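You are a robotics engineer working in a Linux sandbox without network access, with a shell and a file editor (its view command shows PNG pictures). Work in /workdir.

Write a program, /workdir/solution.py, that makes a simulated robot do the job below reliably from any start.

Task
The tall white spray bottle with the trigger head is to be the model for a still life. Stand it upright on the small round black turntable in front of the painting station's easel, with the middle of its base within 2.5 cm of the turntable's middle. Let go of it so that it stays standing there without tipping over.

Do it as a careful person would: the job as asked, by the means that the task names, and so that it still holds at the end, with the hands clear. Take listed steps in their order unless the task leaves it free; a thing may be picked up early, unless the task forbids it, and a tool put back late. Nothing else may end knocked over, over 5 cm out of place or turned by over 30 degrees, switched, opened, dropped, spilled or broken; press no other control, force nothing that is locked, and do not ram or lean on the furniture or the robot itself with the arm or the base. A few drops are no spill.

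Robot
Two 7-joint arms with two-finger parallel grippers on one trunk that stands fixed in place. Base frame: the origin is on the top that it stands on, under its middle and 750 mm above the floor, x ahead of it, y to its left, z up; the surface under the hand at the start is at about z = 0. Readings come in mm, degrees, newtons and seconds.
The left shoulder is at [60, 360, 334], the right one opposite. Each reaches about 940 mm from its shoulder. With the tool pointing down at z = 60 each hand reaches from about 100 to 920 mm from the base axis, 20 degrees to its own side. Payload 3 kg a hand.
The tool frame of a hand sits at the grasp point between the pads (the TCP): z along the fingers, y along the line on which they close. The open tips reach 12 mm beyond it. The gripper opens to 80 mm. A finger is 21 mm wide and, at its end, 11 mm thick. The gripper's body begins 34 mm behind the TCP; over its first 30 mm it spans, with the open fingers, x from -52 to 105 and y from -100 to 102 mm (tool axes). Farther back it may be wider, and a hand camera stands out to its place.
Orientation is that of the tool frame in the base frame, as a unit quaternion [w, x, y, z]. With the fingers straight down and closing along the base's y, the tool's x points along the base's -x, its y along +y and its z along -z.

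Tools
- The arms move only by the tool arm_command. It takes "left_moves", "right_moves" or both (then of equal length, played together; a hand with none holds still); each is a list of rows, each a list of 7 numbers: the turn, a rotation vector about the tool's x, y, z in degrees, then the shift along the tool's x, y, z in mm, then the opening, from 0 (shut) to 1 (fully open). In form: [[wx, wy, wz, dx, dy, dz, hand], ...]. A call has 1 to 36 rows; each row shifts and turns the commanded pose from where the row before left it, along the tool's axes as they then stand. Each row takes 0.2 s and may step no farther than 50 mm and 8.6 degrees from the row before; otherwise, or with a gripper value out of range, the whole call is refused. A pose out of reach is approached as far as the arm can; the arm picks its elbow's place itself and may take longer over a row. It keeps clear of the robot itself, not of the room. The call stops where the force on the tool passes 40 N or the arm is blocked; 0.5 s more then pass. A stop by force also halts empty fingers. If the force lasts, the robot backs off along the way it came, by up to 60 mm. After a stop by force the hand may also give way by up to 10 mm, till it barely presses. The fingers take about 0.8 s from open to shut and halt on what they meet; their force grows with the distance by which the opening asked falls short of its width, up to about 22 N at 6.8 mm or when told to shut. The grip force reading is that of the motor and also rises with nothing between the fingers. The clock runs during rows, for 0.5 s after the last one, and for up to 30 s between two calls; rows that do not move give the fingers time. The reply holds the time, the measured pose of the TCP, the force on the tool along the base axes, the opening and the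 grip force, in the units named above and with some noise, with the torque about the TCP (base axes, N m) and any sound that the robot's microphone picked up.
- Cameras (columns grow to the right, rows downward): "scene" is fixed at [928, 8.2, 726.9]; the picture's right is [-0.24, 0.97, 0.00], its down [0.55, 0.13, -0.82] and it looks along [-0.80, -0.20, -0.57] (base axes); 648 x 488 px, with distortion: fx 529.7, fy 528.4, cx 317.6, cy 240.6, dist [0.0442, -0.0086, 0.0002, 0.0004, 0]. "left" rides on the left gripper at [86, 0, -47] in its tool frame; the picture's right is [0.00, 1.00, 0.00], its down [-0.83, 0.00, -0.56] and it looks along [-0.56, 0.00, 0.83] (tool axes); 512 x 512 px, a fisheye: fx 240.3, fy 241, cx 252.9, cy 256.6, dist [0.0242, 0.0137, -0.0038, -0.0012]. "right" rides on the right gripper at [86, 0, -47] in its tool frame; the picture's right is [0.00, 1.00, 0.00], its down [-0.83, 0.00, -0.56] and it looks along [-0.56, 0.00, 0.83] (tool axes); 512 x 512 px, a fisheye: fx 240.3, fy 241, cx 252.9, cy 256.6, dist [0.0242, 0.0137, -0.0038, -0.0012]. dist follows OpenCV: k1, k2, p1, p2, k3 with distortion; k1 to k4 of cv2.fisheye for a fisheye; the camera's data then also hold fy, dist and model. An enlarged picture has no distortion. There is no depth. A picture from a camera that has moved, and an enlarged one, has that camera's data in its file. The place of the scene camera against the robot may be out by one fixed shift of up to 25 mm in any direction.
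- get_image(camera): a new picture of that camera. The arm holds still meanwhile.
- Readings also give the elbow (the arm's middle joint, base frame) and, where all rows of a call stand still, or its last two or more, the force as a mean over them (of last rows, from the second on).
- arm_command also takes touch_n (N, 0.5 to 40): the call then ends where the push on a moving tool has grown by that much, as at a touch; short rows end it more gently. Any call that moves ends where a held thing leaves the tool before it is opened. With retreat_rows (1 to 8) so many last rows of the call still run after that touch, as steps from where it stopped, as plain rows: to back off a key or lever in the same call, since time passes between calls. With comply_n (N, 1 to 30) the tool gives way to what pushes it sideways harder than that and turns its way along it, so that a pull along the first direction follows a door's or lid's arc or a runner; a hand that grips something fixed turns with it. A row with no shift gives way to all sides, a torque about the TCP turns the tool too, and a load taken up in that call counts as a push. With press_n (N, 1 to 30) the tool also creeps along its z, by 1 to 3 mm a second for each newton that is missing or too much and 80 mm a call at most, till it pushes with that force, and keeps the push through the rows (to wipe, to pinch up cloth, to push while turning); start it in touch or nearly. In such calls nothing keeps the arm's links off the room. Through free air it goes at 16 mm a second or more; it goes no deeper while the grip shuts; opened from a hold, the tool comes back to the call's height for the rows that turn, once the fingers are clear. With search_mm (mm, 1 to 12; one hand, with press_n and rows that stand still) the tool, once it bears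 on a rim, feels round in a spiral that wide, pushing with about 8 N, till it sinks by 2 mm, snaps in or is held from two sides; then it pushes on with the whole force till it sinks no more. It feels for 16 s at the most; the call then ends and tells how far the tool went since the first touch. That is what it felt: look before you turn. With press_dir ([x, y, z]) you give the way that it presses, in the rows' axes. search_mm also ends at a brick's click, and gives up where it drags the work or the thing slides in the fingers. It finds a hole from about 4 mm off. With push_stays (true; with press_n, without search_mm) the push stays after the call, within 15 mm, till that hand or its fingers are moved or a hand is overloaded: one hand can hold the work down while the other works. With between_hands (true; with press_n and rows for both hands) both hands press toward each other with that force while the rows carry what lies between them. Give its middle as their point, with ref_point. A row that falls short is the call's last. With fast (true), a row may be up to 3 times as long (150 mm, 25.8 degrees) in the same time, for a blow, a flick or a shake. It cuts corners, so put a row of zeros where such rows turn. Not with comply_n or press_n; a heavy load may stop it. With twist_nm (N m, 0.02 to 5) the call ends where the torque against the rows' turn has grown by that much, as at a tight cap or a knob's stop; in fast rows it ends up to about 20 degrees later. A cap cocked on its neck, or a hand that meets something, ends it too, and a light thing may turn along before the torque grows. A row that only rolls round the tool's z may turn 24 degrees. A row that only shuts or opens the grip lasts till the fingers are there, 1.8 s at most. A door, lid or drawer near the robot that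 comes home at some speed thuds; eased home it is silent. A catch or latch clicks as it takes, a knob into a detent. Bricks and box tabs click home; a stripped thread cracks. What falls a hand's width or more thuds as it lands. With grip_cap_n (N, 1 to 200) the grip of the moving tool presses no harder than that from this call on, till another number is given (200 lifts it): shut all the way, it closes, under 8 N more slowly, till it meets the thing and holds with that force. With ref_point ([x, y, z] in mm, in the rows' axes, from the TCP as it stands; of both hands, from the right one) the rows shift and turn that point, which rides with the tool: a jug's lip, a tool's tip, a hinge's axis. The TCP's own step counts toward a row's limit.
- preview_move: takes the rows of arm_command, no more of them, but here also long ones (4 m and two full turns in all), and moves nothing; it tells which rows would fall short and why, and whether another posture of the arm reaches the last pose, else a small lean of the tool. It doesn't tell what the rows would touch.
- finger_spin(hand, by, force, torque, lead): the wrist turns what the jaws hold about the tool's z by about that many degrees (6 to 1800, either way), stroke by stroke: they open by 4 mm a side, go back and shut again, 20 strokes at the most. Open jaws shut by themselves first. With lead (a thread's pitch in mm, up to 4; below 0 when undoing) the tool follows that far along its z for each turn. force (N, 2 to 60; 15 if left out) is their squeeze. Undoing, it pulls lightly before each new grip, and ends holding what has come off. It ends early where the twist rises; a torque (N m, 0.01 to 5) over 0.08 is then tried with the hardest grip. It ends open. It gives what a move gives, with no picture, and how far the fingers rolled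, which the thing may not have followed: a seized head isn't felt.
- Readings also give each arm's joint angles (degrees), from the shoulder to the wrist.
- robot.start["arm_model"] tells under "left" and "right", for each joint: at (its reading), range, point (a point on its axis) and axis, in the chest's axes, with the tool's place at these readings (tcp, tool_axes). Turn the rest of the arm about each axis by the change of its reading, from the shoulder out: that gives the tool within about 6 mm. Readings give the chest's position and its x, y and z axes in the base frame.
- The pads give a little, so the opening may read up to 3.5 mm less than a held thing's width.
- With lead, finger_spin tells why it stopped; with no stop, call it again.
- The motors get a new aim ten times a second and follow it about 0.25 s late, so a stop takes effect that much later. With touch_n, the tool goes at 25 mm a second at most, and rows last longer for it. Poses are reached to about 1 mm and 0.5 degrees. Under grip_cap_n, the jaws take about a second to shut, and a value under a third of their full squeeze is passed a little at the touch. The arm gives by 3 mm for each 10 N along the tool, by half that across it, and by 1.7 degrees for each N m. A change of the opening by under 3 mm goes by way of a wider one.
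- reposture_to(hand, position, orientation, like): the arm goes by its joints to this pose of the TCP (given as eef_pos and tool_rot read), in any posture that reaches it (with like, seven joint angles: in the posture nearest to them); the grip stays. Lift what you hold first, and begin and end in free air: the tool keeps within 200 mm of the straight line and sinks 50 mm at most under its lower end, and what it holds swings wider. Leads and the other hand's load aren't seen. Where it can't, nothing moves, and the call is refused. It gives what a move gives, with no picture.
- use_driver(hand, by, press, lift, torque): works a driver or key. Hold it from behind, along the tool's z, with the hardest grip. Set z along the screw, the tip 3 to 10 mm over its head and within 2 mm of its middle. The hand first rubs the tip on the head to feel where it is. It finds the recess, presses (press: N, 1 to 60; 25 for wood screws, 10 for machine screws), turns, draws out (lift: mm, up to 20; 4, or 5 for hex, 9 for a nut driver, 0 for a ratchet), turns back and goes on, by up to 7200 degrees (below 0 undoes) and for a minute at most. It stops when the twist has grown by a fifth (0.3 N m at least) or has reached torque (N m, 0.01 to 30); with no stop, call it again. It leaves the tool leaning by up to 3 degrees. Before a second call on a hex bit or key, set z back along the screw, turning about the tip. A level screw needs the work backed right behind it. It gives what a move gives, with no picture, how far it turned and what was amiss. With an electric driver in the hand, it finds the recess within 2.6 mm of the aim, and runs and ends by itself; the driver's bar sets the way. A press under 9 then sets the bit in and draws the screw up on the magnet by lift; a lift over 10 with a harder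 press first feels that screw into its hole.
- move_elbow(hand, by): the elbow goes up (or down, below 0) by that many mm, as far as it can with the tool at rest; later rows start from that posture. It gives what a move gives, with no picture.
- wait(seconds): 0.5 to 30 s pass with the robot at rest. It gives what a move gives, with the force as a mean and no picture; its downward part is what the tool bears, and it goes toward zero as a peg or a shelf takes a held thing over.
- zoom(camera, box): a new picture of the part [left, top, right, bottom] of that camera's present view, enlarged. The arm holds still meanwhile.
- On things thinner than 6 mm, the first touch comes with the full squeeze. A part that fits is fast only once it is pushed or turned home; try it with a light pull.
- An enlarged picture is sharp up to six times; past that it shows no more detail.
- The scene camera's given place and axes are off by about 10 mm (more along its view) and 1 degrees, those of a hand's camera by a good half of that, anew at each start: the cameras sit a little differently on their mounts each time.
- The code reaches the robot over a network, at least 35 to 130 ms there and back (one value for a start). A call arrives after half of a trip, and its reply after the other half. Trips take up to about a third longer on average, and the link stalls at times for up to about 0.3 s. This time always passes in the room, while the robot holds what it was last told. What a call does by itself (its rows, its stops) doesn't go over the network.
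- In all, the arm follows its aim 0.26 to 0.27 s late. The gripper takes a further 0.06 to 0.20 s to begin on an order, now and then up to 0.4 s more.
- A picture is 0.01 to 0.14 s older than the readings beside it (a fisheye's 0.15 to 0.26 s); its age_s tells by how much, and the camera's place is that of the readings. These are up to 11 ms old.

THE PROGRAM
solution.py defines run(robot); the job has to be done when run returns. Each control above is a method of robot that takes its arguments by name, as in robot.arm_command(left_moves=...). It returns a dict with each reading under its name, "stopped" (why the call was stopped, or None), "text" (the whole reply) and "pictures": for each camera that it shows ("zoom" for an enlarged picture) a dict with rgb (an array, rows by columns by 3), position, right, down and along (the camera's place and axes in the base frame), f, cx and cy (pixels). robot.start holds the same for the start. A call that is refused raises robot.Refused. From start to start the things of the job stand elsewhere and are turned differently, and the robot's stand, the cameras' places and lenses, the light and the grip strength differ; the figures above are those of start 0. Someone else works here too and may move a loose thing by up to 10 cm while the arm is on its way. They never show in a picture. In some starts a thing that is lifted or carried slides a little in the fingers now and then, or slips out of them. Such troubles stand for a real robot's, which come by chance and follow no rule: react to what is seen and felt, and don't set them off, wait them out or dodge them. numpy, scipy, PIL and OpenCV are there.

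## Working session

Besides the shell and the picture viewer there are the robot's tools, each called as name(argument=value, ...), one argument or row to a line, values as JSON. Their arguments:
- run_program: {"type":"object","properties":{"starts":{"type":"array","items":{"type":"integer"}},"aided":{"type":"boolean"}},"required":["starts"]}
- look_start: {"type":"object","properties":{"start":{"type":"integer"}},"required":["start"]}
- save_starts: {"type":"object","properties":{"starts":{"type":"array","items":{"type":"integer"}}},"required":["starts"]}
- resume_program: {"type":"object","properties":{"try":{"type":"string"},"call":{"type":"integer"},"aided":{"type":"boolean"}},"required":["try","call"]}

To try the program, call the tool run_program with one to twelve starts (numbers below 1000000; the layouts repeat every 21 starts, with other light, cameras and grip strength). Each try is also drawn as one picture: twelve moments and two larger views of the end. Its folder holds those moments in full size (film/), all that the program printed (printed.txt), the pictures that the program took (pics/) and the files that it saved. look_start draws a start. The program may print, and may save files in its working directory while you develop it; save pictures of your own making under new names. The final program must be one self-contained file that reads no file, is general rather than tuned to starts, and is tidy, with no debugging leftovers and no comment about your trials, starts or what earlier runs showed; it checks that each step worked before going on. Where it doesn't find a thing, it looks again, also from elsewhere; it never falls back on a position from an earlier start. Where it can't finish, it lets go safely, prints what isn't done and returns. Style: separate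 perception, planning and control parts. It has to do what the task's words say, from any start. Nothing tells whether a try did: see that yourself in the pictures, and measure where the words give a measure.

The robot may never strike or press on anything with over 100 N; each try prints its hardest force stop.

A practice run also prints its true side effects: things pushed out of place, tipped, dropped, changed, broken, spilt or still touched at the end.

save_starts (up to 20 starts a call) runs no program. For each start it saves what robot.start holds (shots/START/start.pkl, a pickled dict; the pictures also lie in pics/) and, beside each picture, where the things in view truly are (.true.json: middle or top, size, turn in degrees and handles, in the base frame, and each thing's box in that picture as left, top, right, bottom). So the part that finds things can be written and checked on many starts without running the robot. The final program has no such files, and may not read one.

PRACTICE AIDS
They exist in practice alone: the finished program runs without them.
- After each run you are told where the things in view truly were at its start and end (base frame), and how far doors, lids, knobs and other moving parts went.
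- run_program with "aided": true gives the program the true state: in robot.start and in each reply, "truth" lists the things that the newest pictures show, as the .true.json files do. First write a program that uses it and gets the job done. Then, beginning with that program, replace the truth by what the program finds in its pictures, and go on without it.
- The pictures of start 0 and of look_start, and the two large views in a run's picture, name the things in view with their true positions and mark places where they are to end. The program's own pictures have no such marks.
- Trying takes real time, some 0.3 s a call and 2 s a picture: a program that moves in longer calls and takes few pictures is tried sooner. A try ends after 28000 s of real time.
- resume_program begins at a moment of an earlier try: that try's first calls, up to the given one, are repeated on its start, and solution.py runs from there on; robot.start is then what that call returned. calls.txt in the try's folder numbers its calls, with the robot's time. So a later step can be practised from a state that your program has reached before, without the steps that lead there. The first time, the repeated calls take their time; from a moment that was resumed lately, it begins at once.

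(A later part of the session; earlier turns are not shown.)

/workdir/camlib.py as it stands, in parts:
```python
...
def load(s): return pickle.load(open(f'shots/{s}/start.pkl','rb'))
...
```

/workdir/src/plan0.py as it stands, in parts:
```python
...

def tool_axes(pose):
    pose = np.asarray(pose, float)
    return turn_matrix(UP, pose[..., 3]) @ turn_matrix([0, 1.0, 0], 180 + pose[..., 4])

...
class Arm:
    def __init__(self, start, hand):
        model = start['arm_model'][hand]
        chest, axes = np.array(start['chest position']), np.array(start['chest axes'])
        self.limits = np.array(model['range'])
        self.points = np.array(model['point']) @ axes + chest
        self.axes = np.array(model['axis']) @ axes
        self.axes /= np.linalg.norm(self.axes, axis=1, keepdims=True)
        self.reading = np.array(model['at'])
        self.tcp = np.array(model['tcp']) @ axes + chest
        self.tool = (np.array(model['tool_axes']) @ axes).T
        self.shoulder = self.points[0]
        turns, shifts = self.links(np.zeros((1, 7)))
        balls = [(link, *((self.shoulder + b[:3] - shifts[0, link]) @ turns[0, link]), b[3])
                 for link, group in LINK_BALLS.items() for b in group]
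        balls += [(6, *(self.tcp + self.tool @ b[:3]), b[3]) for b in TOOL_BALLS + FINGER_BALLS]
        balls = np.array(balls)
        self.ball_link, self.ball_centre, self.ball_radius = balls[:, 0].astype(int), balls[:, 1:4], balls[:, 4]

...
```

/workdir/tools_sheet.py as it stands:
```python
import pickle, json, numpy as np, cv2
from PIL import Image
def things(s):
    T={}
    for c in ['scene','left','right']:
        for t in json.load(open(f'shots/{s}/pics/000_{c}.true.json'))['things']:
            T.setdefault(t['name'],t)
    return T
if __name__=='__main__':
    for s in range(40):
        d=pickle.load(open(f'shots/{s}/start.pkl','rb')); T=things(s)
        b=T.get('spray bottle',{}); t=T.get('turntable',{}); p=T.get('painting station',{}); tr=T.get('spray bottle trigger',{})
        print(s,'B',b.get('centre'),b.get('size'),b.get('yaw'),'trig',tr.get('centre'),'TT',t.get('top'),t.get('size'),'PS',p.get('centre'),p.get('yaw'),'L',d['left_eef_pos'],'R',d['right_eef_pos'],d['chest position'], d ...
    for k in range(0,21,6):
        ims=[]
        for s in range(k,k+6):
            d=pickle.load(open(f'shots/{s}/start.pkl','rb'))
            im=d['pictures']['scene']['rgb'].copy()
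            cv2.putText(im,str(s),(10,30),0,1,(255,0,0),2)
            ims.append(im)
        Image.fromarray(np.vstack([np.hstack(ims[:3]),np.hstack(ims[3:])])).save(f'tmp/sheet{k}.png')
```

View /workdir/tmp/a.png

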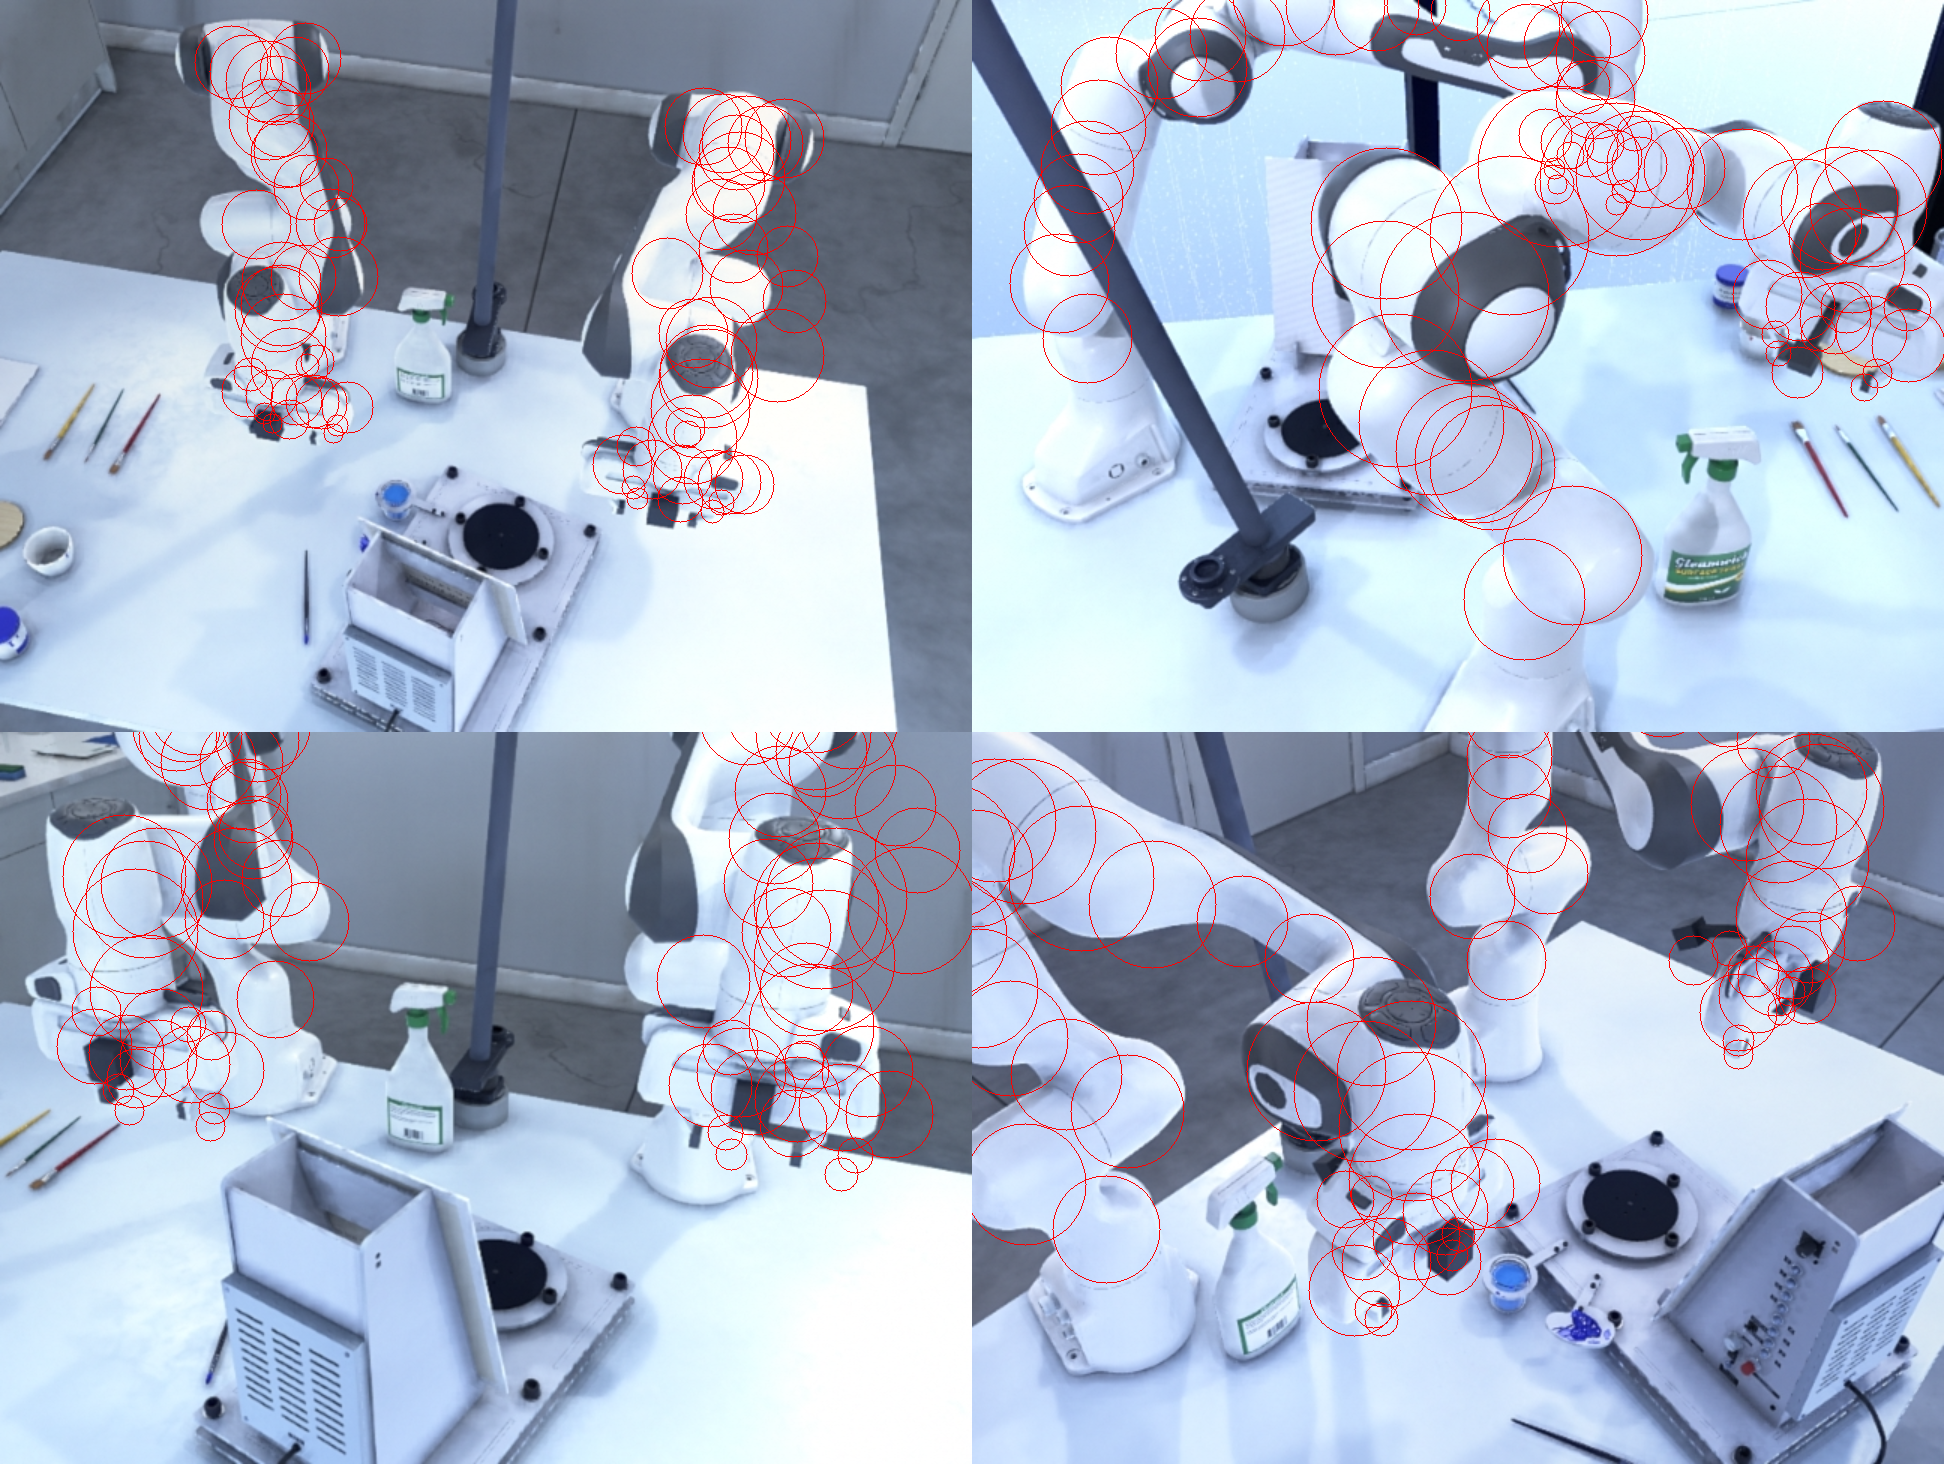

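```bash
cd /workdir; cat > src/a_head.py <<'E'
import itertools
from collections import namedtuple

import cv2
import numpy as np
from scipy.spatial.transform import Rotation

HANDS = ('left', 'right')
SIDE = {'left': 1.0, 'right': -1.0}
UP = np.array([0.0, 0.0, 1.0])
ACROSS = np.array([0.0, 1.0, 0.0])


def heading_vector(degrees):
    a = np.radians(degrees)
    return np.stack([np.cos(a), np.sin(a), np.zeros_like(a)], -1)


def wrapped(degrees):
    return (degrees + 180) % 360 - 180


def turn_matrix(axis, degrees):
    """Rotation matrices about one unit axis, for any array of angles."""
    k = np.cross(np.eye(3), axis)
    a = np.radians(np.asarray(degrees, float))[..., None, None]
    return np.eye(3) + np.sin(a) * k + (1 - np.cos(a)) * (k @ k)


def tool_axes(pose):
    pose = np.asarray(pose, float)
    return turn_matrix(UP, pose[..., 3]) @ turn_matrix(ACROSS, 180 + pose[..., 4])


Station = namedtuple('Station', 'centre heading')


class Bottle(namedtuple('Bottle', 'base axes')):
    @classmethod
    def standing(cls, base, heading):
        return cls(np.array(base, float), turn_matrix(UP, heading))

    @property
    def heading(self):
        return np.degrees(np.arctan2(-self.axes[0, 1], self.axes[1, 1]))

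    @property
    def lean(self):
        return np.degrees(np.arccos(np.clip(self.axes[2, 2], -1, 1)))

    def place(self, points):
        return np.asarray(points, float) @ self.axes.T + self.base

E
cat > src/c_plan.py <<'E'
# Balls (x, y, z, radius) round the right arm stretched upright, from its shoulder; the left arm is its mirror image.
LINK_BALLS = {
    0: [(0, -65, 0, 62), (0, 0, -130, 62)],
    1: [(0, 65, 0, 62), (0, 30, 70, 58), (0, 0, 130, 58), (0, 0, 185, 58)],
    2: [(0, 0, 240, 58), (45, 35, 285, 55), (82, 55, 316, 56)],
    3: [(82, -55, 316, 56), (45, -30, 355, 55), (0, 0, 400, 58)],
    4: [(0, 0, 460, 58), (0, 25, 510, 52), (0, 70, 565, 38), (0, 85, 625, 38), (0, 75, 700, 54)],
    5: [(0, 0, 700, 54), (-88, 0, 660, 54), (-88, 0, 715, 56), (-45, 0, 700, 54)],
}
TOOL_BALLS = [(0, 0, -135, 52), (-45, -45, -125, 36), (86, 0, -50, 26), (52, 0, -78, 18), (-34, 0, -62, 28),
              (0, 60, -105, 24)] + [(0, y, -66, 37) for y in (-72, -36, 0, 36, 72)]
FINGER_BALLS = [(0, 46, 0, 15), (0, -46, 0, 15), (0, 54, -22, 16), (0, -54, -22, 16)]
BOTTLE_BALLS = np.array([(x, 0, z, 30) for x in (-24, 0, 24) for z in (30, 68, 105)]
                        + [(-40, 0, 13, 13), (40, 0, 13, 13), (0, 0, 145, 33), (0, 0, 185, 20), (0, 0, 218, 19),
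                           (42, 0, 218, 15), (-26, 0, 247, 20), (8, 0, 254, 18), (42, 0, 256, 18)], float)
# Boxes as (lowest corner, highest corner).
ROBOT_BOXES = [((-120, -30, 0), (65, 30, 112)), ((-46, -46, 0), (46, 46, 60)),
               ((-100, 268, 0), (140, 452, 30)), ((-100, -452, 0), (140, -268, 30)),
               ((-75, 285, 0), (128, 435, 150)), ((-75, -435, 0), (128, -285, 150))]
STATION_BOXES = [((-110, -150, -65), (355, 150, 0)), ((-86, -86, -65), (86, 86, 10)),
                 ((-36, -236, -65), (36, -150, 2)), ((75, -215, -65), (160, -150, 2)),
                 ((138, -118, -65), (355, 118, 70)), ((172, -118, -65), (355, 118, 190)),
                 ((203, -118, -65), (355, 118, 305))]
POLE_AXIS = np.array([-0.196, 0.0, 0.981])
POLE_RADIUS = 18

GRIP_POINT = np.array([0.0, 0.0, 254.0])
HOVER = 65
WIDE_BERTH = 30
MIN_BERTH = 3

Route = namedtuple('Route', 'poses joints berth cost')
Grip = namedtuple('Grip', 'turn tilt point')


class Arm:
    """Kinematics and rough shape of one arm; all methods take a batch of joint angles."""

    def __init__(self, start, hand):
        model = start['arm_model'][hand]
        chest, axes = np.array(start['chest position']), np.array(start['chest axes'])
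        self.limits = np.array(model['range'])
        self.points = np.array(model['point']) @ axes + chest
        self.axes = np.array(model['axis']) @ axes
        self.axes /= np.linalg.norm(self.axes, axis=1, keepdims=True)
        self.reading = np.array(model['at'])
        self.tcp = np.array(model['tcp']) @ axes + chest
        self.tool = (np.array(model['tool_axes']) @ axes).T
        self.shoulder = self.points[0]
        mirror = np.array([1, -SIDE[hand], 1])
        turns, shifts = self.links(np.zeros((1, 7)))
        balls = [(link, *((self.shoulder + mirror * b[:3] - shifts[0, link]) @ turns[0, link]), b[3])
                 for link, group in LINK_BALLS.items() for b in group]
        balls += [(6, *(self.tcp + self.tool @ (mirror * b[:3])), b[3]) for b in TOOL_BALLS + FINGER_BALLS]
        balls = np.array(balls)
        self.ball_link, self.ball_centre, self.ball_radius = balls[:, 0].astype(int), balls[:, 1:4], balls[:, 4]

    def links(self, q):
        turn, shift = np.eye(3)[None], np.zeros((1, 3))
        turns, shifts = [], []
        for i in range(7):
            joint = turn_matrix(self.axes[i], q[:, i] - self.reading[i])
            shift = shift + (turn @ (self.points[i] - joint @ self.points[i])[..., None])[..., 0]
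            turn = turn @ joint
            turns.append(turn)
            shifts.append(shift)
        return np.stack(turns, 1), np.stack(shifts, 1)

    def balls(self, q):
        turns, shifts = self.links(q)
        centres = (turns[:, self.ball_link] @ self.ball_centre[..., None])[..., 0] + shifts[:, self.ball_link]
        return np.concatenate([centres, np.broadcast_to(self.ball_radius[:, None], centres.shape[:2] + (1,))], 2)

    def step(self, q, poses):
        """The least change of the joints that brings the tool to the poses, and by how much it falls short."""
        goal = tool_axes(poses)
        for _ in range(2):
            turns, shifts = self.links(q)
            axes = (turns @ self.axes[..., None])[..., 0]
            points = (turns @ self.points[..., None])[..., 0] + shifts
            tcp = turns[:, 6] @ self.tcp + shifts[:, 6]
            turn_left = 0.5 * np.cross(turns[:, 6] @ self.tool, goal, axis=1).sum(2)
            error = np.concatenate([(poses[:, :3] - tcp) / 1000, turn_left], 1)
            jacobian = np.concatenate([np.cross(axes, tcp[:, None] - points) / 1000, axes], 2)
            gram = jacobian.transpose(0, 2, 1) @ jacobian + 1e-5 * np.eye(6)
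            q = q + np.degrees(jacobian @ np.linalg.solve(gram, error[..., None]))[..., 0].clip(-25, 25)
        return q, 1000 * np.linalg.norm(error[:, :3], axis=1)


def box_gap(balls, boxes):
    boxes = np.asarray(boxes, float)
    outside = np.maximum(boxes[:, 0] - balls[..., None, :3], balls[..., None, :3] - boxes[:, 1]).clip(min=0)
    return np.sqrt((outside ** 2).sum(-1).min(-1)) - balls[..., 3]


def ball_gap(balls, others):
    squared = ((balls[..., :3] ** 2).sum(-1)[..., None] + (others[..., :3] ** 2).sum(-1)[..., None, :]
               - 2 * balls[..., :3] @ np.swapaxes(others[..., :3], -1, -2))
    return (np.sqrt(squared.clip(min=0)) - others[..., None, :, 3]).min(-1) - balls[..., 3]


def bottle_balls(bottle):
    return np.c_[bottle.place(BOTTLE_BALLS[:, :3]), BOTTLE_BALLS[:, 3]]


def room_gap(balls, station):
    """How far each ball is from the robot's stand and the painting station."""
    along = (balls[..., :3] @ POLE_AXIS)[..., None] * POLE_AXIS
    gap = np.linalg.norm(balls[..., :3] - along, axis=-1) - POLE_RADIUS - balls[..., 3]
    gap = np.minimum(gap, box_gap(balls, ROBOT_BOXES))
    if station is not None:
        local = (balls[..., :3] - station.centre) @ turn_matrix(UP, station.heading)
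        gap = np.minimum(gap, box_gap(np.concatenate([local, balls[..., 3:]], -1), STATION_BOXES))
    return gap


def raised(pose, by):
    return np.asarray(pose, float) + np.array([0, 0, by, 0, 0])


def grip_pose(bottle, grip):
    return np.r_[bottle.place(grip.point), bottle.heading + grip.turn, grip.tilt]


def held_as(bottle, pose):
    """The bottle in the axes of the tool that holds it."""
    axes = tool_axes(pose)
    return Bottle((bottle.base - pose[:3]) @ axes, axes.T @ bottle.axes)


def grips():
    """Grips across the head, with the camera behind or before it, and the hand leaning along it."""
    for turn, lean in itertools.product((0, 180), (0, -15, 14, -30, 24, -45)):
        point = GRIP_POINT + np.array([0.2, 0, 0.2]) * max(lean - 4, 0)
        if turn == 0 and lean < -20:
            continue
        yield Grip(turn, lean if turn == 0 else -lean, point)


class Planner:
    """Finds routes for one hand while the other arm stands still."""

    def __init__(self, arm, joints, pose, other_balls, station):
        self.arm, self.other_balls, self.station = arm, other_balls, station
        self.here = Route([np.array(pose)], np.array(joints), WIDE_BERTH, 0.0)

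    def berth(self, q, poses, bottle, load):
        """The least room that the arm and its load have, counting a degree of a joint's range as 4 mm."""
        balls = self.arm.balls(q)
        links = self.arm.ball_link
        moving, hand = balls[:, links >= 2], balls[:, links == 6]
        room = [moving[..., 2] - moving[..., 3]]
        if bottle is not None:
            room.append(ball_gap(moving, bottle_balls(bottle)))
        if load is not None:
            carried = bottle_balls(load)
            centres = carried[:, :3] @ tool_axes(poses).transpose(0, 2, 1) + poses[:, None, :3]
            carried = np.concatenate([centres, np.broadcast_to(carried[:, 3:], centres.shape[:2] + (1,))], 2)
            moving, hand = np.concatenate([moving, carried], 1), np.concatenate([hand, carried], 1)
        room += [room_gap(moving, self.station), ball_gap(hand, balls[:, links <= 2]),
                 ball_gap(moving, self.other_balls) - 15,
                 4 * (q - self.arm.limits[:, 0]), 4 * (self.arm.limits[:, 1] - q)]
        return np.concatenate(room, 1).min(1)

    def extend(self, routes, legs, bottle=None, load=None):
        """Each route with its leg, a list of poses, added to it."""
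        if not routes:
            return []
        ways = np.array([[route.poses[-1], *leg] for route, leg in zip(routes, legs)], float)
        q = np.array([route.joints for route in routes])
        berth = np.array([route.berth for route in routes], float)
        at_first = self.berth(q, ways[:, 0], bottle, load)
        spans = np.diff(ways, axis=1)
        lengths = np.maximum(np.linalg.norm(spans[..., :3], axis=2), 3 * np.abs(spans[..., 3:]).max(2))
        gone = np.zeros(len(routes))
        for k in range(spans.shape[1]):
            counts = np.ceil(lengths[:, k] / 25)
            for i in range(1, int(counts.max()) + 1):
                on = np.flatnonzero((counts >= i) & (berth >= MIN_BERTH))
                if not len(on):
                    break
                poses = ways[on, k] + spans[on, k] * (i / counts[on, None])
                q[on], short = self.arm.step(q[on], poses)
                gone[on] += lengths[on, k] / counts[on]
                room = self.berth(q[on], poses, bottle, load)
                leaving_tight_spot = (room > at_first[on] - 1) & (gone[on] < 80)
                room = np.where(leaving_tight_spot, np.maximum(room, 10), room)
                berth[on] = np.minimum(berth[on], np.where(short > 6, -1, room))
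        return [Route(route.poses + list(way[1:]), joints, room, route.cost + length.sum() / 100)
                for route, way, joints, room, length in zip(routes, ways, q, berth, lengths)]

    @staticmethod
    def ranked(routes):
        return sorted((r for r in routes if r.berth >= MIN_BERTH), key=lambda r: r.cost - r.berth)

    def yaws(self, pose):
        """The pose with each count of whole turns that the wrist may reach."""
        offset = pose[:2] - self.arm.shoulder[:2]
        middle = np.degrees(np.arctan2(offset[1], offset[0])) - 45 * np.sign(self.arm.shoulder[1])
        nearest = middle + wrapped(pose[3] - middle)
        return [np.r_[pose[:3], yaw, pose[4]] for yaw in (nearest - 360, nearest, nearest + 360)
                if abs(yaw - middle) < 190]

    def travel(self, goals, bottle=None, start=None):
        """For each goal, the routes of the empty hand that get there, the best first."""
        start = start or self.here
        here = start.poses[-1]
        side = np.sign(self.arm.shoulder[1])
        owners, legs = [], []
        for index, goal in enumerate(goals):
            for end in self.yaws(np.asarray(goal, float)):
                middle = (here + end) / 2
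                hubs = [middle] + [np.r_[x, y * side, 0, middle[3], tilt]
                                   for x, y, tilt in ((330, 60, 0), (230, 130, 15), (430, 330, 0))]
                variants = [[here, middle, end, end]]
                for hub, height in itertools.product(hubs, (430, 520)):
                    top = max(height, here[2], end[2])
                    variants.append([raised(here, min(top - here[2], 120)), np.r_[hub[:2], top, hub[3:]],
                                     raised(end, min(top - end[2], 120)), end])
                legs += variants
                owners += [index] * len(variants)
        routes = self.extend([start] * len(legs), legs, bottle=bottle)
        return [self.ranked(r for r, owner in zip(routes, owners) if owner == index) for index in range(len(goals))]

    def carry(self, start, load):
        """Routes that lift the held bottle and bring it over the turntable, the best first."""
        here = start.poses[-1]
        bottle = Bottle(here[:3] + tool_axes(here) @ load.base, tool_axes(here) @ load.axes)
        over = self.station.centre + CARRY_ABOVE * UP
        lift = over[2] - bottle.base[2]
        legs = []
        for yaw in here[3] + np.array([0, -25, 25, -50, 50, -90, 90, -135, 135]):
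            turned = np.r_[0, 0, 0, yaw, here[4]]
            end = np.r_[over - tool_axes(turned) @ load.base, yaw, here[4]]
            for extra, (dx, dy) in itertools.product((0, 60), ((0, 0), (130, 0), (250, 0), (120, 50), (120, -50),
                                                              (250, 60), (250, -60), (30, 100), (30, -100))):
                up = raised(here, lift + extra)
                legs.append([up, up + np.array([dx, dy, 0, 0, 0]), raised(end, extra), end])
        routes = self.ranked(self.extend([start] * len(legs), legs, load=load))
        ends = self.extend(routes, [[raised(r.poses[-1], -CARRY_ABOVE), raised(r.poses[-1], HOVER)] for r in routes])
        return self.ranked(route._replace(berth=end.berth) for route, end in zip(routes, ends))

    def fetch(self, bottle):
        """(score, grip, route to a pose above that grip) for each grip that allows the whole job, the best first."""
        choices = list(grips())
        found = []
        for grip, routes in zip(choices, self.travel([raised(grip_pose(bottle, g), HOVER) for g in choices], bottle)):
            downs = self.ranked(self.extend(routes, [[raised(r.poses[-1], -HOVER)] for r in routes]))
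            if downs:
                down = downs[0]
                carries = self.carry(down, held_as(bottle, down.poses[-1]))
                if carries:
                    score = carries[0].berth - carries[0].cost - 0.2 * abs(grip.tilt)
                    found.append((score, grip, down._replace(poses=down.poses[:-1]), carries[0]))
        return sorted(found, key=lambda f: -f[0])


CARRY_ABOVE = 40
E
cat > test_plan.py <<'E'
import sys,time
exec(open('src/a_head.py').read()+open('src/c_plan.py').read())
from camlib import load
from tools_sheet import things
np.set_printoptions(precision=0,suppress=True,linewidth=200)
def planner(st,h,station,q,p,qo):
    o='left' if h=='right' else 'right'
    return Planner(Arm(st,h),q,p,Arm(st,o).balls(np.array([qo]))[0],station)
for s in map(int,sys.argv[1:]):
    st=load(s); T=things(s); b=T['spray bottle']; hd=b['yaw']+180
    bottle=Bottle.standing(np.r_[b['centre'][:2],0]-3*heading_vector(hd),hd)
    station=Station(np.array(T['turntable']['top']),T['painting station']['yaw']+90)
    park={};sur={}
    for h in HANDS:
        pl=Planner(Arm(st,h),st[h+'_joint angles'],np.r_[st[h+'_eef_pos'],0,0],np.array([[0,0,5000.,1]]),None)
        r=pl.extend([pl.here],[[np.r_[st[h+'_eef_pos'][:2],520,0,0],[400,230*SIDE[h],520,0,40]]])[0]; sur[h]=r
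        park[h]=pl.extend([r],[[[420,540*SIDE[h],480,-80*SIDE[h],0]]])[0]
    for h in HANDS:
        o='left' if h=='right' else 'right'; t=time.time()
        f=planner(st,h,station,sur[h].joints,sur[h].poses[-1],park[o].joints).fetch(bottle)
        print(s,b['centre'][:2],h,round(time.time()-t,1),[(round(x[0]),x[1].turn,x[1].tilt,round(x[3].berth)) for x in f])
E
python3 test_plan.py 0 1 2 3 4 5 6 7 8 9 10 > tmp/p1.txt & python3 test_plan.py 11 12 13 14 15 16 17 18 19 20 > tmp/p2.txt; wait; cat tmp/p1.txt tmp/p2.txt
```

```text
0 [332.0, -429.0] left 2.4 [(-4, 0, 24, 15), (-4, 180, -24, 15)]
0 [332.0, -429.0] right 16.0 [(17, 180, 15, 30), (16, 0, -15, 30), (14, 180, 30, 30), (11, 180, 45, 30), (11, 0, 0, 25), (5, 180, 0, 15)]
1 [13.0, -149.0] left 0.9 []
1 [13.0, -149.0] right 6.9 [(11, 180, -24, 30), (5, 0, 24, 20), (-3, 180, -14, 16), (-4, 0, 14, 9)]
2 [186.0, -259.0] left 0.9 []
2 [186.0, -259.0] right 2.3 [(-16, 180, -24, 4)]
3 [35.0, 143.0] left 3.9 [(7, 180, 15, 20), (1, 0, -15, 20)]
3 [35.0, 143.0] right 2.1 [(-13, 180, 30, 7)]
4 [-14.0, -183.0] left 0.8 []
4 [-14.0, -183.0] right 4.2 [(0, 180, -24, 21), (-8, 0, 24, 9)]
5 [214.0, 130.0] left 10.4 [(20, 180, 15, 30), (17, 180, 30, 30), (15, 0, -15, 30), (14, 180, 45, 30), (8, 180, 0, 15), (4, 0, 0, 16)]
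5 [214.0, 130.0] right 13.9 [(22, 0, 0, 30), (19, 0, 14, 30), (19, 0, -15, 30), (18, 180, 0, 30), (17, 0, 24, 30), (15, 180, -14, 30), (14, 180, 15, 29), (13, 180, -24, 30), (11, 180, 30, 30), (8, 180, 45, 30)]
6 [213.0, -240.0] left 7.2 [(-4, 180, -24, 12), (-7, 0, 24, 12), (-10, 180, -14, 4), (-13, 0, 14, 4)]
6 [213.0, -240.0] right 4.7 [(3, 180, -24, 16), (-6, 0, 24, 7)]
7 [108.0, -57.0] left 14.6 [(3, 180, 0, 13), (0, 180, -14, 13), (0, 180, 15, 13), (0, 0, 0, 13), (-2, 180, -24, 13), (-3, 180, 30, 13), (-3, 0, 14, 13), (-3, 0, -15, 13), (-5, 0, 24, 13)]
7 [108.0, -57.0] right 10.0 [(4, 0, 0, 13), (1, 0, 14, 13), (0, 180, 0, 13), (-1, 0, 24, 13), (-3, 180, -14, 13), (-5, 180, -24, 13)]
8 [144.0, -27.0] left 14.8 [(21, 180, 0, 30), (18, 180, -14, 30), (18, 180, 15, 30), (17, 0, 0, 30), (16, 180, -24, 30), (15, 180, 30, 30), (14, 0, 14, 30), (14, 0, -15, 30), (9, 0, 24, 26), (8, 180, 45, 26)]
8 [144.0, -27.0] right 11.1 [(21, 0, 0, 30), (18, 0, 14, 30), (17, 180, 0, 30), (16, 0, 24, 30), (14, 180, -14, 30), (12, 180, -24, 30), (10, 0, -15, 24), (-5, 180, 15, 11)]
9 [57.0, -149.0] left 2.3 [(-7, 180, 0, 5)]
9 [57.0, -149.0] right 7.1 [(15, 0, 24, 30), (11, 180, -24, 30), (5, 0, 14, 19), (-6, 180, -14, 10)]
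10 [102.0, -56.0] left 15.2 [(-2, 180, 0, 9), (-4, 180, -14, 9), (-5, 180, 15, 9), (-5, 0, 0, 9), (-6, 180, -24, 9), (-8, 180, 30, 9), (-8, 0, 14, 9), (-8, 0, -15, 9), (-10, 0, 24, 9)]
10 [102.0, -56.0] right 10.3 [(-1, 0, 0, 9), (-4, 0, 14, 9), (-5, 180, 0, 9), (-6, 0, 24, 9), (-8, 180, -14, 9), (-10, 180, -24, 9)]
11 [-19.0, -190.0] left 0.8 []
11 [-19.0, -190.0] right 2.5 [(-2, 180, -24, 20)]
12 [172.0, -138.0] left 16.6 [(20, 180, 0, 30), (17, 180, -14, 30), (17, 180, 15, 30), (17, 0, 0, 30), (15, 180, -24, 30), (14, 0, 14, 30), (14, 0, -15, 30), (12, 0, 24, 30), (4, 180, 30, 20), (-15, 180, 45, 4)]
12 [172.0, -138.0] right 7.5 [(17, 0, 14, 28), (17, 0, 24, 30), (14, 180, -14, 30), (12, 180, -24, 30)]
13 [83.0, -177.0] left 1.2 []
13 [83.0, -177.0] right 6.1 [(1, 0, 24, 16), (0, 180, -24, 20), (-9, 0, 14, 5)]
14 [-109.0, -79.0] left 1.1 []
14 [-109.0, -79.0] right 1.1 []
15 [41.0, -183.0] left 1.0 []
15 [41.0, -183.0] right 2.2 [(-2, 180, -24, 16)]
16 [110.0, -88.0] left 15.9 [(18, 180, 0, 28), (15, 180, 15, 28), (15, 0, 0, 28), (12, 0, 14, 28), (12, 0, -15, 28), (10, 0, 24, 28), (8, 180, 30, 24), (7, 180, -14, 20), (0, 180, -24, 15)]
16 [110.0, -88.0] right 10.8 [(16, 0, 14, 28), (14, 0, 24, 28), (12, 180, -14, 28), (10, 180, -24, 28), (3, 0, 0, 16), (-2, 180, 0, 12)]
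17 [131.0, -33.0] left 15.9 [(21, 180, 0, 30), (18, 180, -14, 30), (18, 180, 15, 30), (17, 0, 0, 30), (16, 180, -24, 30), (15, 180, 30, 30), (14, 0, 14, 30), (14, 0, -15, 30), (12, 180, 45, 30), (10, 0, 24, 27)]
17 [131.0, -33.0] right 12.2 [(21, 0, 0, 30), (19, 0, 14, 30), (17, 0, 24, 30), (15, 180, 0, 30), (10, 180, -24, 30), (9, 180, 15, 25), (8, 180, -14, 27), (-8, 0, -15, 4)]
18 [109.0, -43.0] left 15.2 [(4, 180, 0, 14), (1, 180, -14, 14), (1, 180, 15, 14), (1, 0, 0, 14), (-1, 180, -24, 14), (-2, 180, 30, 14), (-2, 0, 14, 14), (-2, 0, -15, 14), (-4, 0, 24, 14), (-12, 180, 45, 7)]
18 [109.0, -43.0] right 11.4 [(5, 0, 0, 14), (2, 0, 14, 14), (1, 180, 0, 14), (0, 0, 24, 14), (-2, 180, -14, 14), (-4, 180, -24, 14), (-8, 0, -15, 7)]
19 [247.0, -320.0] left 8.2 [(2, 180, 0, 15), (0, 0, 0, 15), (-3, 180, -14, 12), (-5, 0, 14, 12), (-6, 180, -24, 12), (-8, 0, 24, 12)]
19 [247.0, -320.0] right 0.6 []
20 [170.0, 11.0] left 16.7 [(22, 180, 0, 30), (19, 180, -14, 30), (19, 180, 15, 30), (17, 0, 0, 30), (16, 180, 30, 30), (15, 0, 14, 30), (14, 0, -15, 30), (13, 180, 45, 30), (2, 180, -24, 16), (-8, 0, 24, 10)]
20 [170.0, 11.0] right 13.7 [(22, 0, 0, 30), (19, 0, 14, 30), (19, 0, -15, 30), (17, 180, 0, 30), (17, 0, 24, 30), (15, 180, -14, 30), (14, 180, 15, 30), (13, 180, -24, 30), (-7, 180, 30, 12)]
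```

```bash
cd /workdir; cat > dbg_plan.py <<'E'
import sys; args=sys.argv[1:]; sys.argv=sys.argv[:1]
exec(open('test_plan.py').read())
def terms(pl,q):
    balls=pl.arm.balls(q[None]); links=pl.arm.ball_link; moving,hand=balls[:,links>=2],balls[:,links==6]
    r=room_gap(moving,pl.station)[0]; s=ball_gap(hand,balls[:,links<=2])[0]
    return f"room {r.min():.0f}(link {links[links>=2][r.argmin()]} #{r.argmin()}) self {s.min():.0f} #{s.argmin()} other {ball_gap(moving,pl.other_balls).min():.0f} q {q}"
MIN_BERTH=-60
for s in map(int,args):
    st=load(s); T=things(s); b=T['spray bottle']; hd=b['yaw']+180
    bottle=Bottle.standing(np.r_[b['centre'][:2],0]-3*heading_vector(hd),hd)
    station=Station(np.array(T['turntable']['top']),T['painting station']['yaw']+90)
    park={};sur={}
    for h in HANDS:
        pl=Planner(Arm(st,h),st[h+'_joint angles'],np.r_[st[h+'_eef_pos'],0,0],np.array([[0,0,5000.,1]]),None)
        r=pl.extend([pl.here],[[np.r_[st[h+'_eef_pos'][:2],520,0,0],[400,230*SIDE[h],520,0,40]]])[0]; sur[h]=r
        park[h]=pl.extend([r],[[[420,540*SIDE[h],480,-80*SIDE[h],0]]])[0]
    for h in HANDS:
        o='left' if h=='right' else 'right'
        pl=planner(st,h,station,sur[h].joints,sur[h].poses[-1],park[o].joints)
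        G=list(grips())
        for g,rs in zip(G,pl.travel([raised(grip_pose(bottle,g),HOVER) for g in G],bottle)):
            if not rs: continue
            d=pl.extend(rs[:1],[[raised(rs[0].poses[-1],-HOVER)]])[0]
            print(s,h,g.turn,g.tilt,round(rs[0].berth),round(d.berth),terms(pl,d.joints))
E
python3 dbg_plan.py 14 2
```

```text
14 left 0 0 -50 -61 room -61(link 5 #11) self 329 #1 other 111 q [  91.   -7.   20.  139.    3.   48. -162.]
14 left 0 -15 -45 -45 room -17(link 5 #11) self 334 #4 other 110 q [  77.    1.   33.  128.    5.   66. -163.]
14 left 0 14 -59 -62 room -62(link 5 #14) self 310 #1 other 123 q [  95.  -17.   17.  146.   -0.   38. -158.]
14 left 180 15 -34 -34 room -20(link 5 #11) self 257 #2 other 78 q [ 15. -21.  90. 127.  26.  71.   0.]
14 left 180 -14 -57 -57 room -49(link 5 #12) self 236 #2 other 138 q [ 37. -43.  75. 145.  53.  46. -15.]
14 left 180 30 -38 -38 room -25(link 4 #9) self 279 #2 other 56 q [ 43.  24.  70. 116.  -9.  84.  30.]
14 left 180 45 5 5 room 24(link 4 #8) self 302 #2 other 42 q [ 54.  34.  61. 104.  -8.  99.  33.]
14 right 0 0 -10 -15 room -15(link 6 #16) self 112 #2 other 257 q [ 64. -60.  58. 160.  50.  72.  -8.]
14 right 0 -15 21 18 room 18(link 6 #16) self 113 #2 other 290 q [ 71. -72.  62. 168.  61.  63.  -8.]
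14 right 0 14 -51 -51 room -49(link 5 #12) self 120 #2 other 227 q [ 58. -47.  57. 152.  41.  79.  -6.]
14 right 180 0 -32 -32 room 3(link 6 #17) self 194 #10 other 247 q [ 117.  -35.    5.  164.    4.   51. -152.]
14 right 180 15 -25 -25 room 1(link 6 #17) self 176 #10 other 259 q [ 120.  -42.    4.  173.   -9.   37. -140.]
14 right 180 -14 -51 -51 room -49(link 5 #12) self 207 #10 other 239 q [ 119.  -26.   -1.  155.    7.   64. -156.]
14 right 180 30 -6 -24 room 8(link 6 #17) self 152 #0 other 278 q [ 116.  -47.   10.  180.  -23.   24. -126.]
14 right 180 45 -29 -44 room 24(link 6 #17) self 111 #0 other 300 q [ 104.  -52.   24.  185.  -41.    8. -105.]
2 left 0 0 -21 -36 room 92(link 6 #27) self 371 #1 other -20 q [  63.   20.   17.  105.   -7.   57. -187.]
2 left 0 -15 -27 -42 room 92(link 6 #27) self 348 #1 other -26 q [  65.   29.   17.   88.  -11.   79. -185.]
2 left 0 14 -13 -27 room 95(link 6 #27) self 384 #1 other -11 q [  64.   14.   15.  117.   -1.   36. -192.]
2 left 0 24 -7 -18 room 97(link 6 #27) self 389 #1 other -2 q [  67.   11.   12.  125.    7.   21. -199.]
2 left 180 0 -21 -36 room 92(link 6 #26) self 398 #0 other -20 q [ 49.  22.  33. 104. -14.  57.  -2.]
2 left 180 15 -27 -42 room 92(link 6 #26) self 348 #2 other -26 q [ 54.  32.  32.  88. -18.  80.  -0.]
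2 left 180 -14 -13 -27 room 95(link 6 #26) self 401 #0 other -11 q [ 47.  16.  32. 117.  -9.  36.  -6.]
2 left 180 30 -33 -45 room 92(link 6 #26) self 288 #2 other -26 q [ 61.  45.  31.  67. -22. 104.   0.]
2 left 180 -24 -7 -18 room 97(link 6 #26) self 397 #0 other -2 q [ 47.  13.  32. 125.  -3.  21. -11.]
2 left 180 45 -1 -1 room 95(link 6 #26) self 232 #2 other -25 q [ 69.  57.  27.  45. -24. 127.  -1.]
2 right 0 0 -5 -47 room 92(link 6 #26) self 8 #10 other 456 q [ 39. -91.  -1. 186.  -1.  85. -51.]
2 right 0 -15 -23 -67 room 73(link 2 #0) self -10 #10 other 475 q [  28. -108.  -15.  191.   -2.   90.  -58.]
2 right 0 14 13 -25 room 95(link 6 #26) self 21 #10 other 417 q [ 43. -75.   8. 180.  -2.  84. -46.]
2 right 0 24 26 -9 room 97(link 6 #26) self 30 #10 other 387 q [ 43. -64.  14. 176.  -4.  85. -42.]
2 right 180 0 0 -33 room 92(link 6 #27) self -13 #1 other 411 q [  75. -105.  -41.  182.  -41.  103. -194.]
2 right 180 15 -23 -61 room 86(link 2 #0) self -32 #6 other 425 q [   8. -108.   16.  189.   31.   97.   97.]
2 right 180 -14 24 -13 room 95(link 6 #27) self 13 #1 other 402 q [  82.  -84.  -34.  177.  -36.  100. -189.]
2 right 180 30 -34 -62 room 80(link 2 #0) self -51 #6 other 446 q [  -5. -109.   -2.  189.   29.  101.   91.]
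2 right 180 -24 28 2 room 97(link 6 #27) self 27 #4 other 387 q [  87.  -70.  -31.  173.  -33.  100. -187.]
2 right 180 45 -22 -71 room 100(link 2 #0) self -71 #6 other 416 q [ -26. -102.   -5.  188.   38.  111.   74.]
```

look_start(
  start=35,
)

```text
clock: 0.0
left_eef_pos: [467.9, 328.8, 437.9]
left_tool_rot: [0.0, 0.0, 1.0, 0.0]
left_force: [0.3, 0.4, -0.2]
left_torque: [-0.02, 0.01, -0.01]
left_grip_width: 80.0
left_gripper_force: 0.0
left_joint angles: [-1.0, -27.4, 4.4, 130.6, 2.1, 76.8, 2.4]
left_elbow: [-11.6, 351.4, 649.1]
right_eef_pos: [607.7, -38.2, 397.8]
right_tool_rot: [0.0, 0.0, 1.0, 0.0]
right_force: [0.3, 0.6, -0.2]
right_torque: [-0.02, -0.01, -0.01]
right_grip_width: 80.2
right_gripper_force: 0.0
right_joint angles: [25.2, 13.8, 6.0, 90.8, -1.5, 75.5, 31.4]
right_elbow: [196.2, -286.5, 620.4]
chest position: [0.1, 0.0, 334.0]
chest axes: [[1.0, -0.0002, 0.0], [0.0002, 1.0, 0.0], [0.0, 0.0, 1.0]]
pictures: runs/006_start35/pics/000_scene.png, runs/006_start35/pics/000_right.png, runs/006_start35/pics/000_left.png
```

View /workdir/runs/006_start35/pics/000_scene.png

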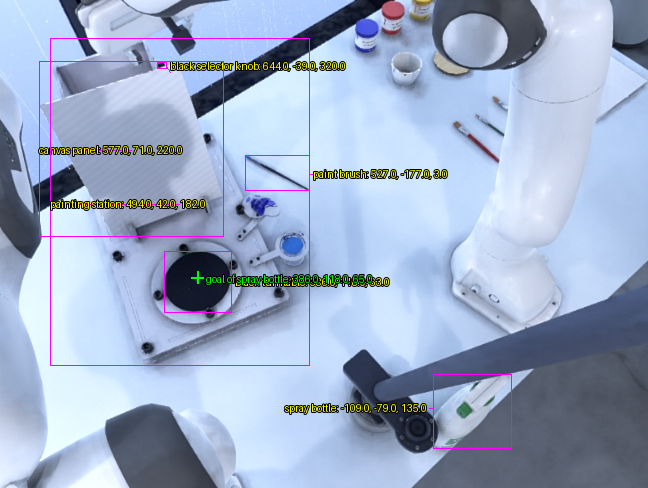

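```bash
cd /workdir; cat > src/d_ctrl0.py <<'E'
class Body:
    def __init__(self, robot):
        self.robot = robot
        self.state = robot.start
        self.arms = {hand: Arm(robot.start, hand) for hand in HANDS}
        self.opening = {hand: 1.0 for hand in HANDS}
        self.log = []

    def axes(self, hand):
        w, x, y, z = self.state[hand + '_tool_rot']
        return Rotation.from_quat([x, y, z, w]).as_matrix()

    def pose(self, hand):
        axes = self.axes(hand)
        yaw = np.degrees(np.arctan2(-axes[0, 1], axes[1, 1]))
        tilt = np.degrees(np.arctan2(axes[2, 0], -axes[2, 2]))
        return np.r_[self.state[hand + '_eef_pos'], yaw, tilt]

    def planner(self, hand, station):
        other = HANDS[hand == 'left']
        balls = self.arms[other].balls(np.array([self.state[other + '_joint angles']]))[0]
        return Planner(self.arms[hand], self.state[hand + '_joint angles'], self.pose(hand), balls, station)

    def rows(self, hand, poses):
        position, axes = np.array(self.state[hand + '_eef_pos']), self.axes(hand)
        rows = []
        for pose in poses:
            goal = tool_axes(pose)
            turn = Rotation.from_matrix(axes.T @ goal).as_rotvec(degrees=True)
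            rows.append([*map(float, turn), *map(float, (pose[:3] - position) @ axes), self.opening[hand]])
            position, axes = pose[:3], goal
        return rows

    def move(self, hand, way, step=40, **options):
        way = np.array(way, float)
        poses = []
        for a, b in zip(way, way[1:]):
            length = max(np.linalg.norm((b - a)[:3]), 5.5 * np.linalg.norm((b - a)[3:]))
            if length < 0.2: continue
            n = int(np.ceil(length / step)) + 1
            s = np.cumsum(np.r_[0.5, np.ones(n - 2), 0.5])
            poses += list(a + (s / s[-1])[:, None] * (b - a))
        poses += [way[-1]] * 2
        rows = self.rows(hand, poses)
        for i in range(0, len(rows), 36):
            pv = self.robot.preview_move(**{hand + '_moves': rows[i:i + 36]})['text']
            if 'every row' not in pv: print('PREVIEW', pv)
            self.state = self.robot.arm_command(**{hand + '_moves': rows[i:i + 36]}, **options)
            s = self.state
            print(s['clock'], hand, self.pose(hand).round(1), s[hand + '_joint angles'], s[hand + '_force'], s[hand + '_grip_width'], s[hand+'_gripper_force'], s['stopped'], s.get('sound'), [l for l in s['text'].split('\n') if 'ound' in l or 'hear' in l])
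            if s['stopped']: return False
        return True

def truth(body, name):
    for cam in ('scene', 'right', 'left'):
        r = body.robot.get_image(camera=cam)
        for t in r['truth']:
            if t['name'] == name: return t

def true_bottle(body):
    b = truth(body, 'spray bottle'); print('   TRUE', b['centre'], b['yaw'], b['tilt'], b['foot_top_z'])
    h = b['yaw'] + 180
    return Bottle.standing(np.r_[b['centre'][:2], b['foot_top_z'][0]] - 3 * heading_vector(h), h), b['tilt']

def run(robot):
    np.set_printoptions(suppress=True, linewidth=200)
    body = Body(robot)
    for h in HANDS:
        p = body.pose(h)
        body.move(h, [p, np.r_[p[:2], 520, 0, 0]])
    for h in sorted(HANDS, key=lambda h: -SIDE[h] * body.pose(h)[1], reverse=False):
        body.move(h, [body.pose(h), [400, 260 * SIDE[h], 520, 0, 40]])
    bottle, _ = true_bottle(body)
    station = Station(np.array(truth(body, 'turntable')['top']), truth(body, 'painting station')['yaw'] + 90)
    hand = 'right' if bottle.base[1] < 60 else 'left'
    if bottle.base[0] > 200 and -340 < bottle.base[1] < -200: hand = 'left'
    other = HANDS[hand == 'left']
    body.move(other, [body.pose(other), [420, 540 * SIDE[other], 480, -80 * SIDE[other], 0]])
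    for attempt in range(5):
        found = body.planner(hand, station).fetch(bottle)
        if not found: print('NO PLAN'); return
        _, grip, route, _ = found[0]; print(grip)
        body.move(hand, route.poses)
        new, lean = true_bottle(body)
        if np.linalg.norm(new.base - bottle.base) > 3: bottle = new; print('MOVED'); continue
        p = body.pose(hand); g = raised(route.poses[-1], -HOVER); g[3] = p[3] + wrapped(g[3] - p[3])
        body.move(hand, [p, g], 20)
        new, lean = true_bottle(body)
        if np.linalg.norm(new.base - bottle.base) > 3: bottle = new; print('MOVED LATE'); continue
        body.opening[hand] = 0.0
        body.state = robot.arm_command(**{hand + '_moves': [[0] * 6 + [0.0]]})
        load = held_as(bottle, body.pose(hand))
        pl = body.planner(hand, station)
        route = pl.carry(pl.here, load)[0]
        ok = body.move(hand, route.poses, 20)
        bottle, lean = true_bottle(body)
        if ok:
            p = body.pose(hand)
            body.move(hand, [p, raised(p, -60)], 5, touch_n=6)
        else:
            print(body.state['text'])
            body.state = robot.wait(seconds=1.5)
        body.opening[hand] = 1.0
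        body.state = robot.arm_command(**{hand + '_moves': [[0] * 6 + [1.0]]})
        p = body.pose(hand)
        body.move(hand, [p, raised(p, 70)], 20)
        bottle, lean = true_bottle(body)
        if ok or lean > 10: return
E
cat src/a_head.py src/c_plan.py src/d_ctrl0.py > solution.py
```

```text
(no output)
```

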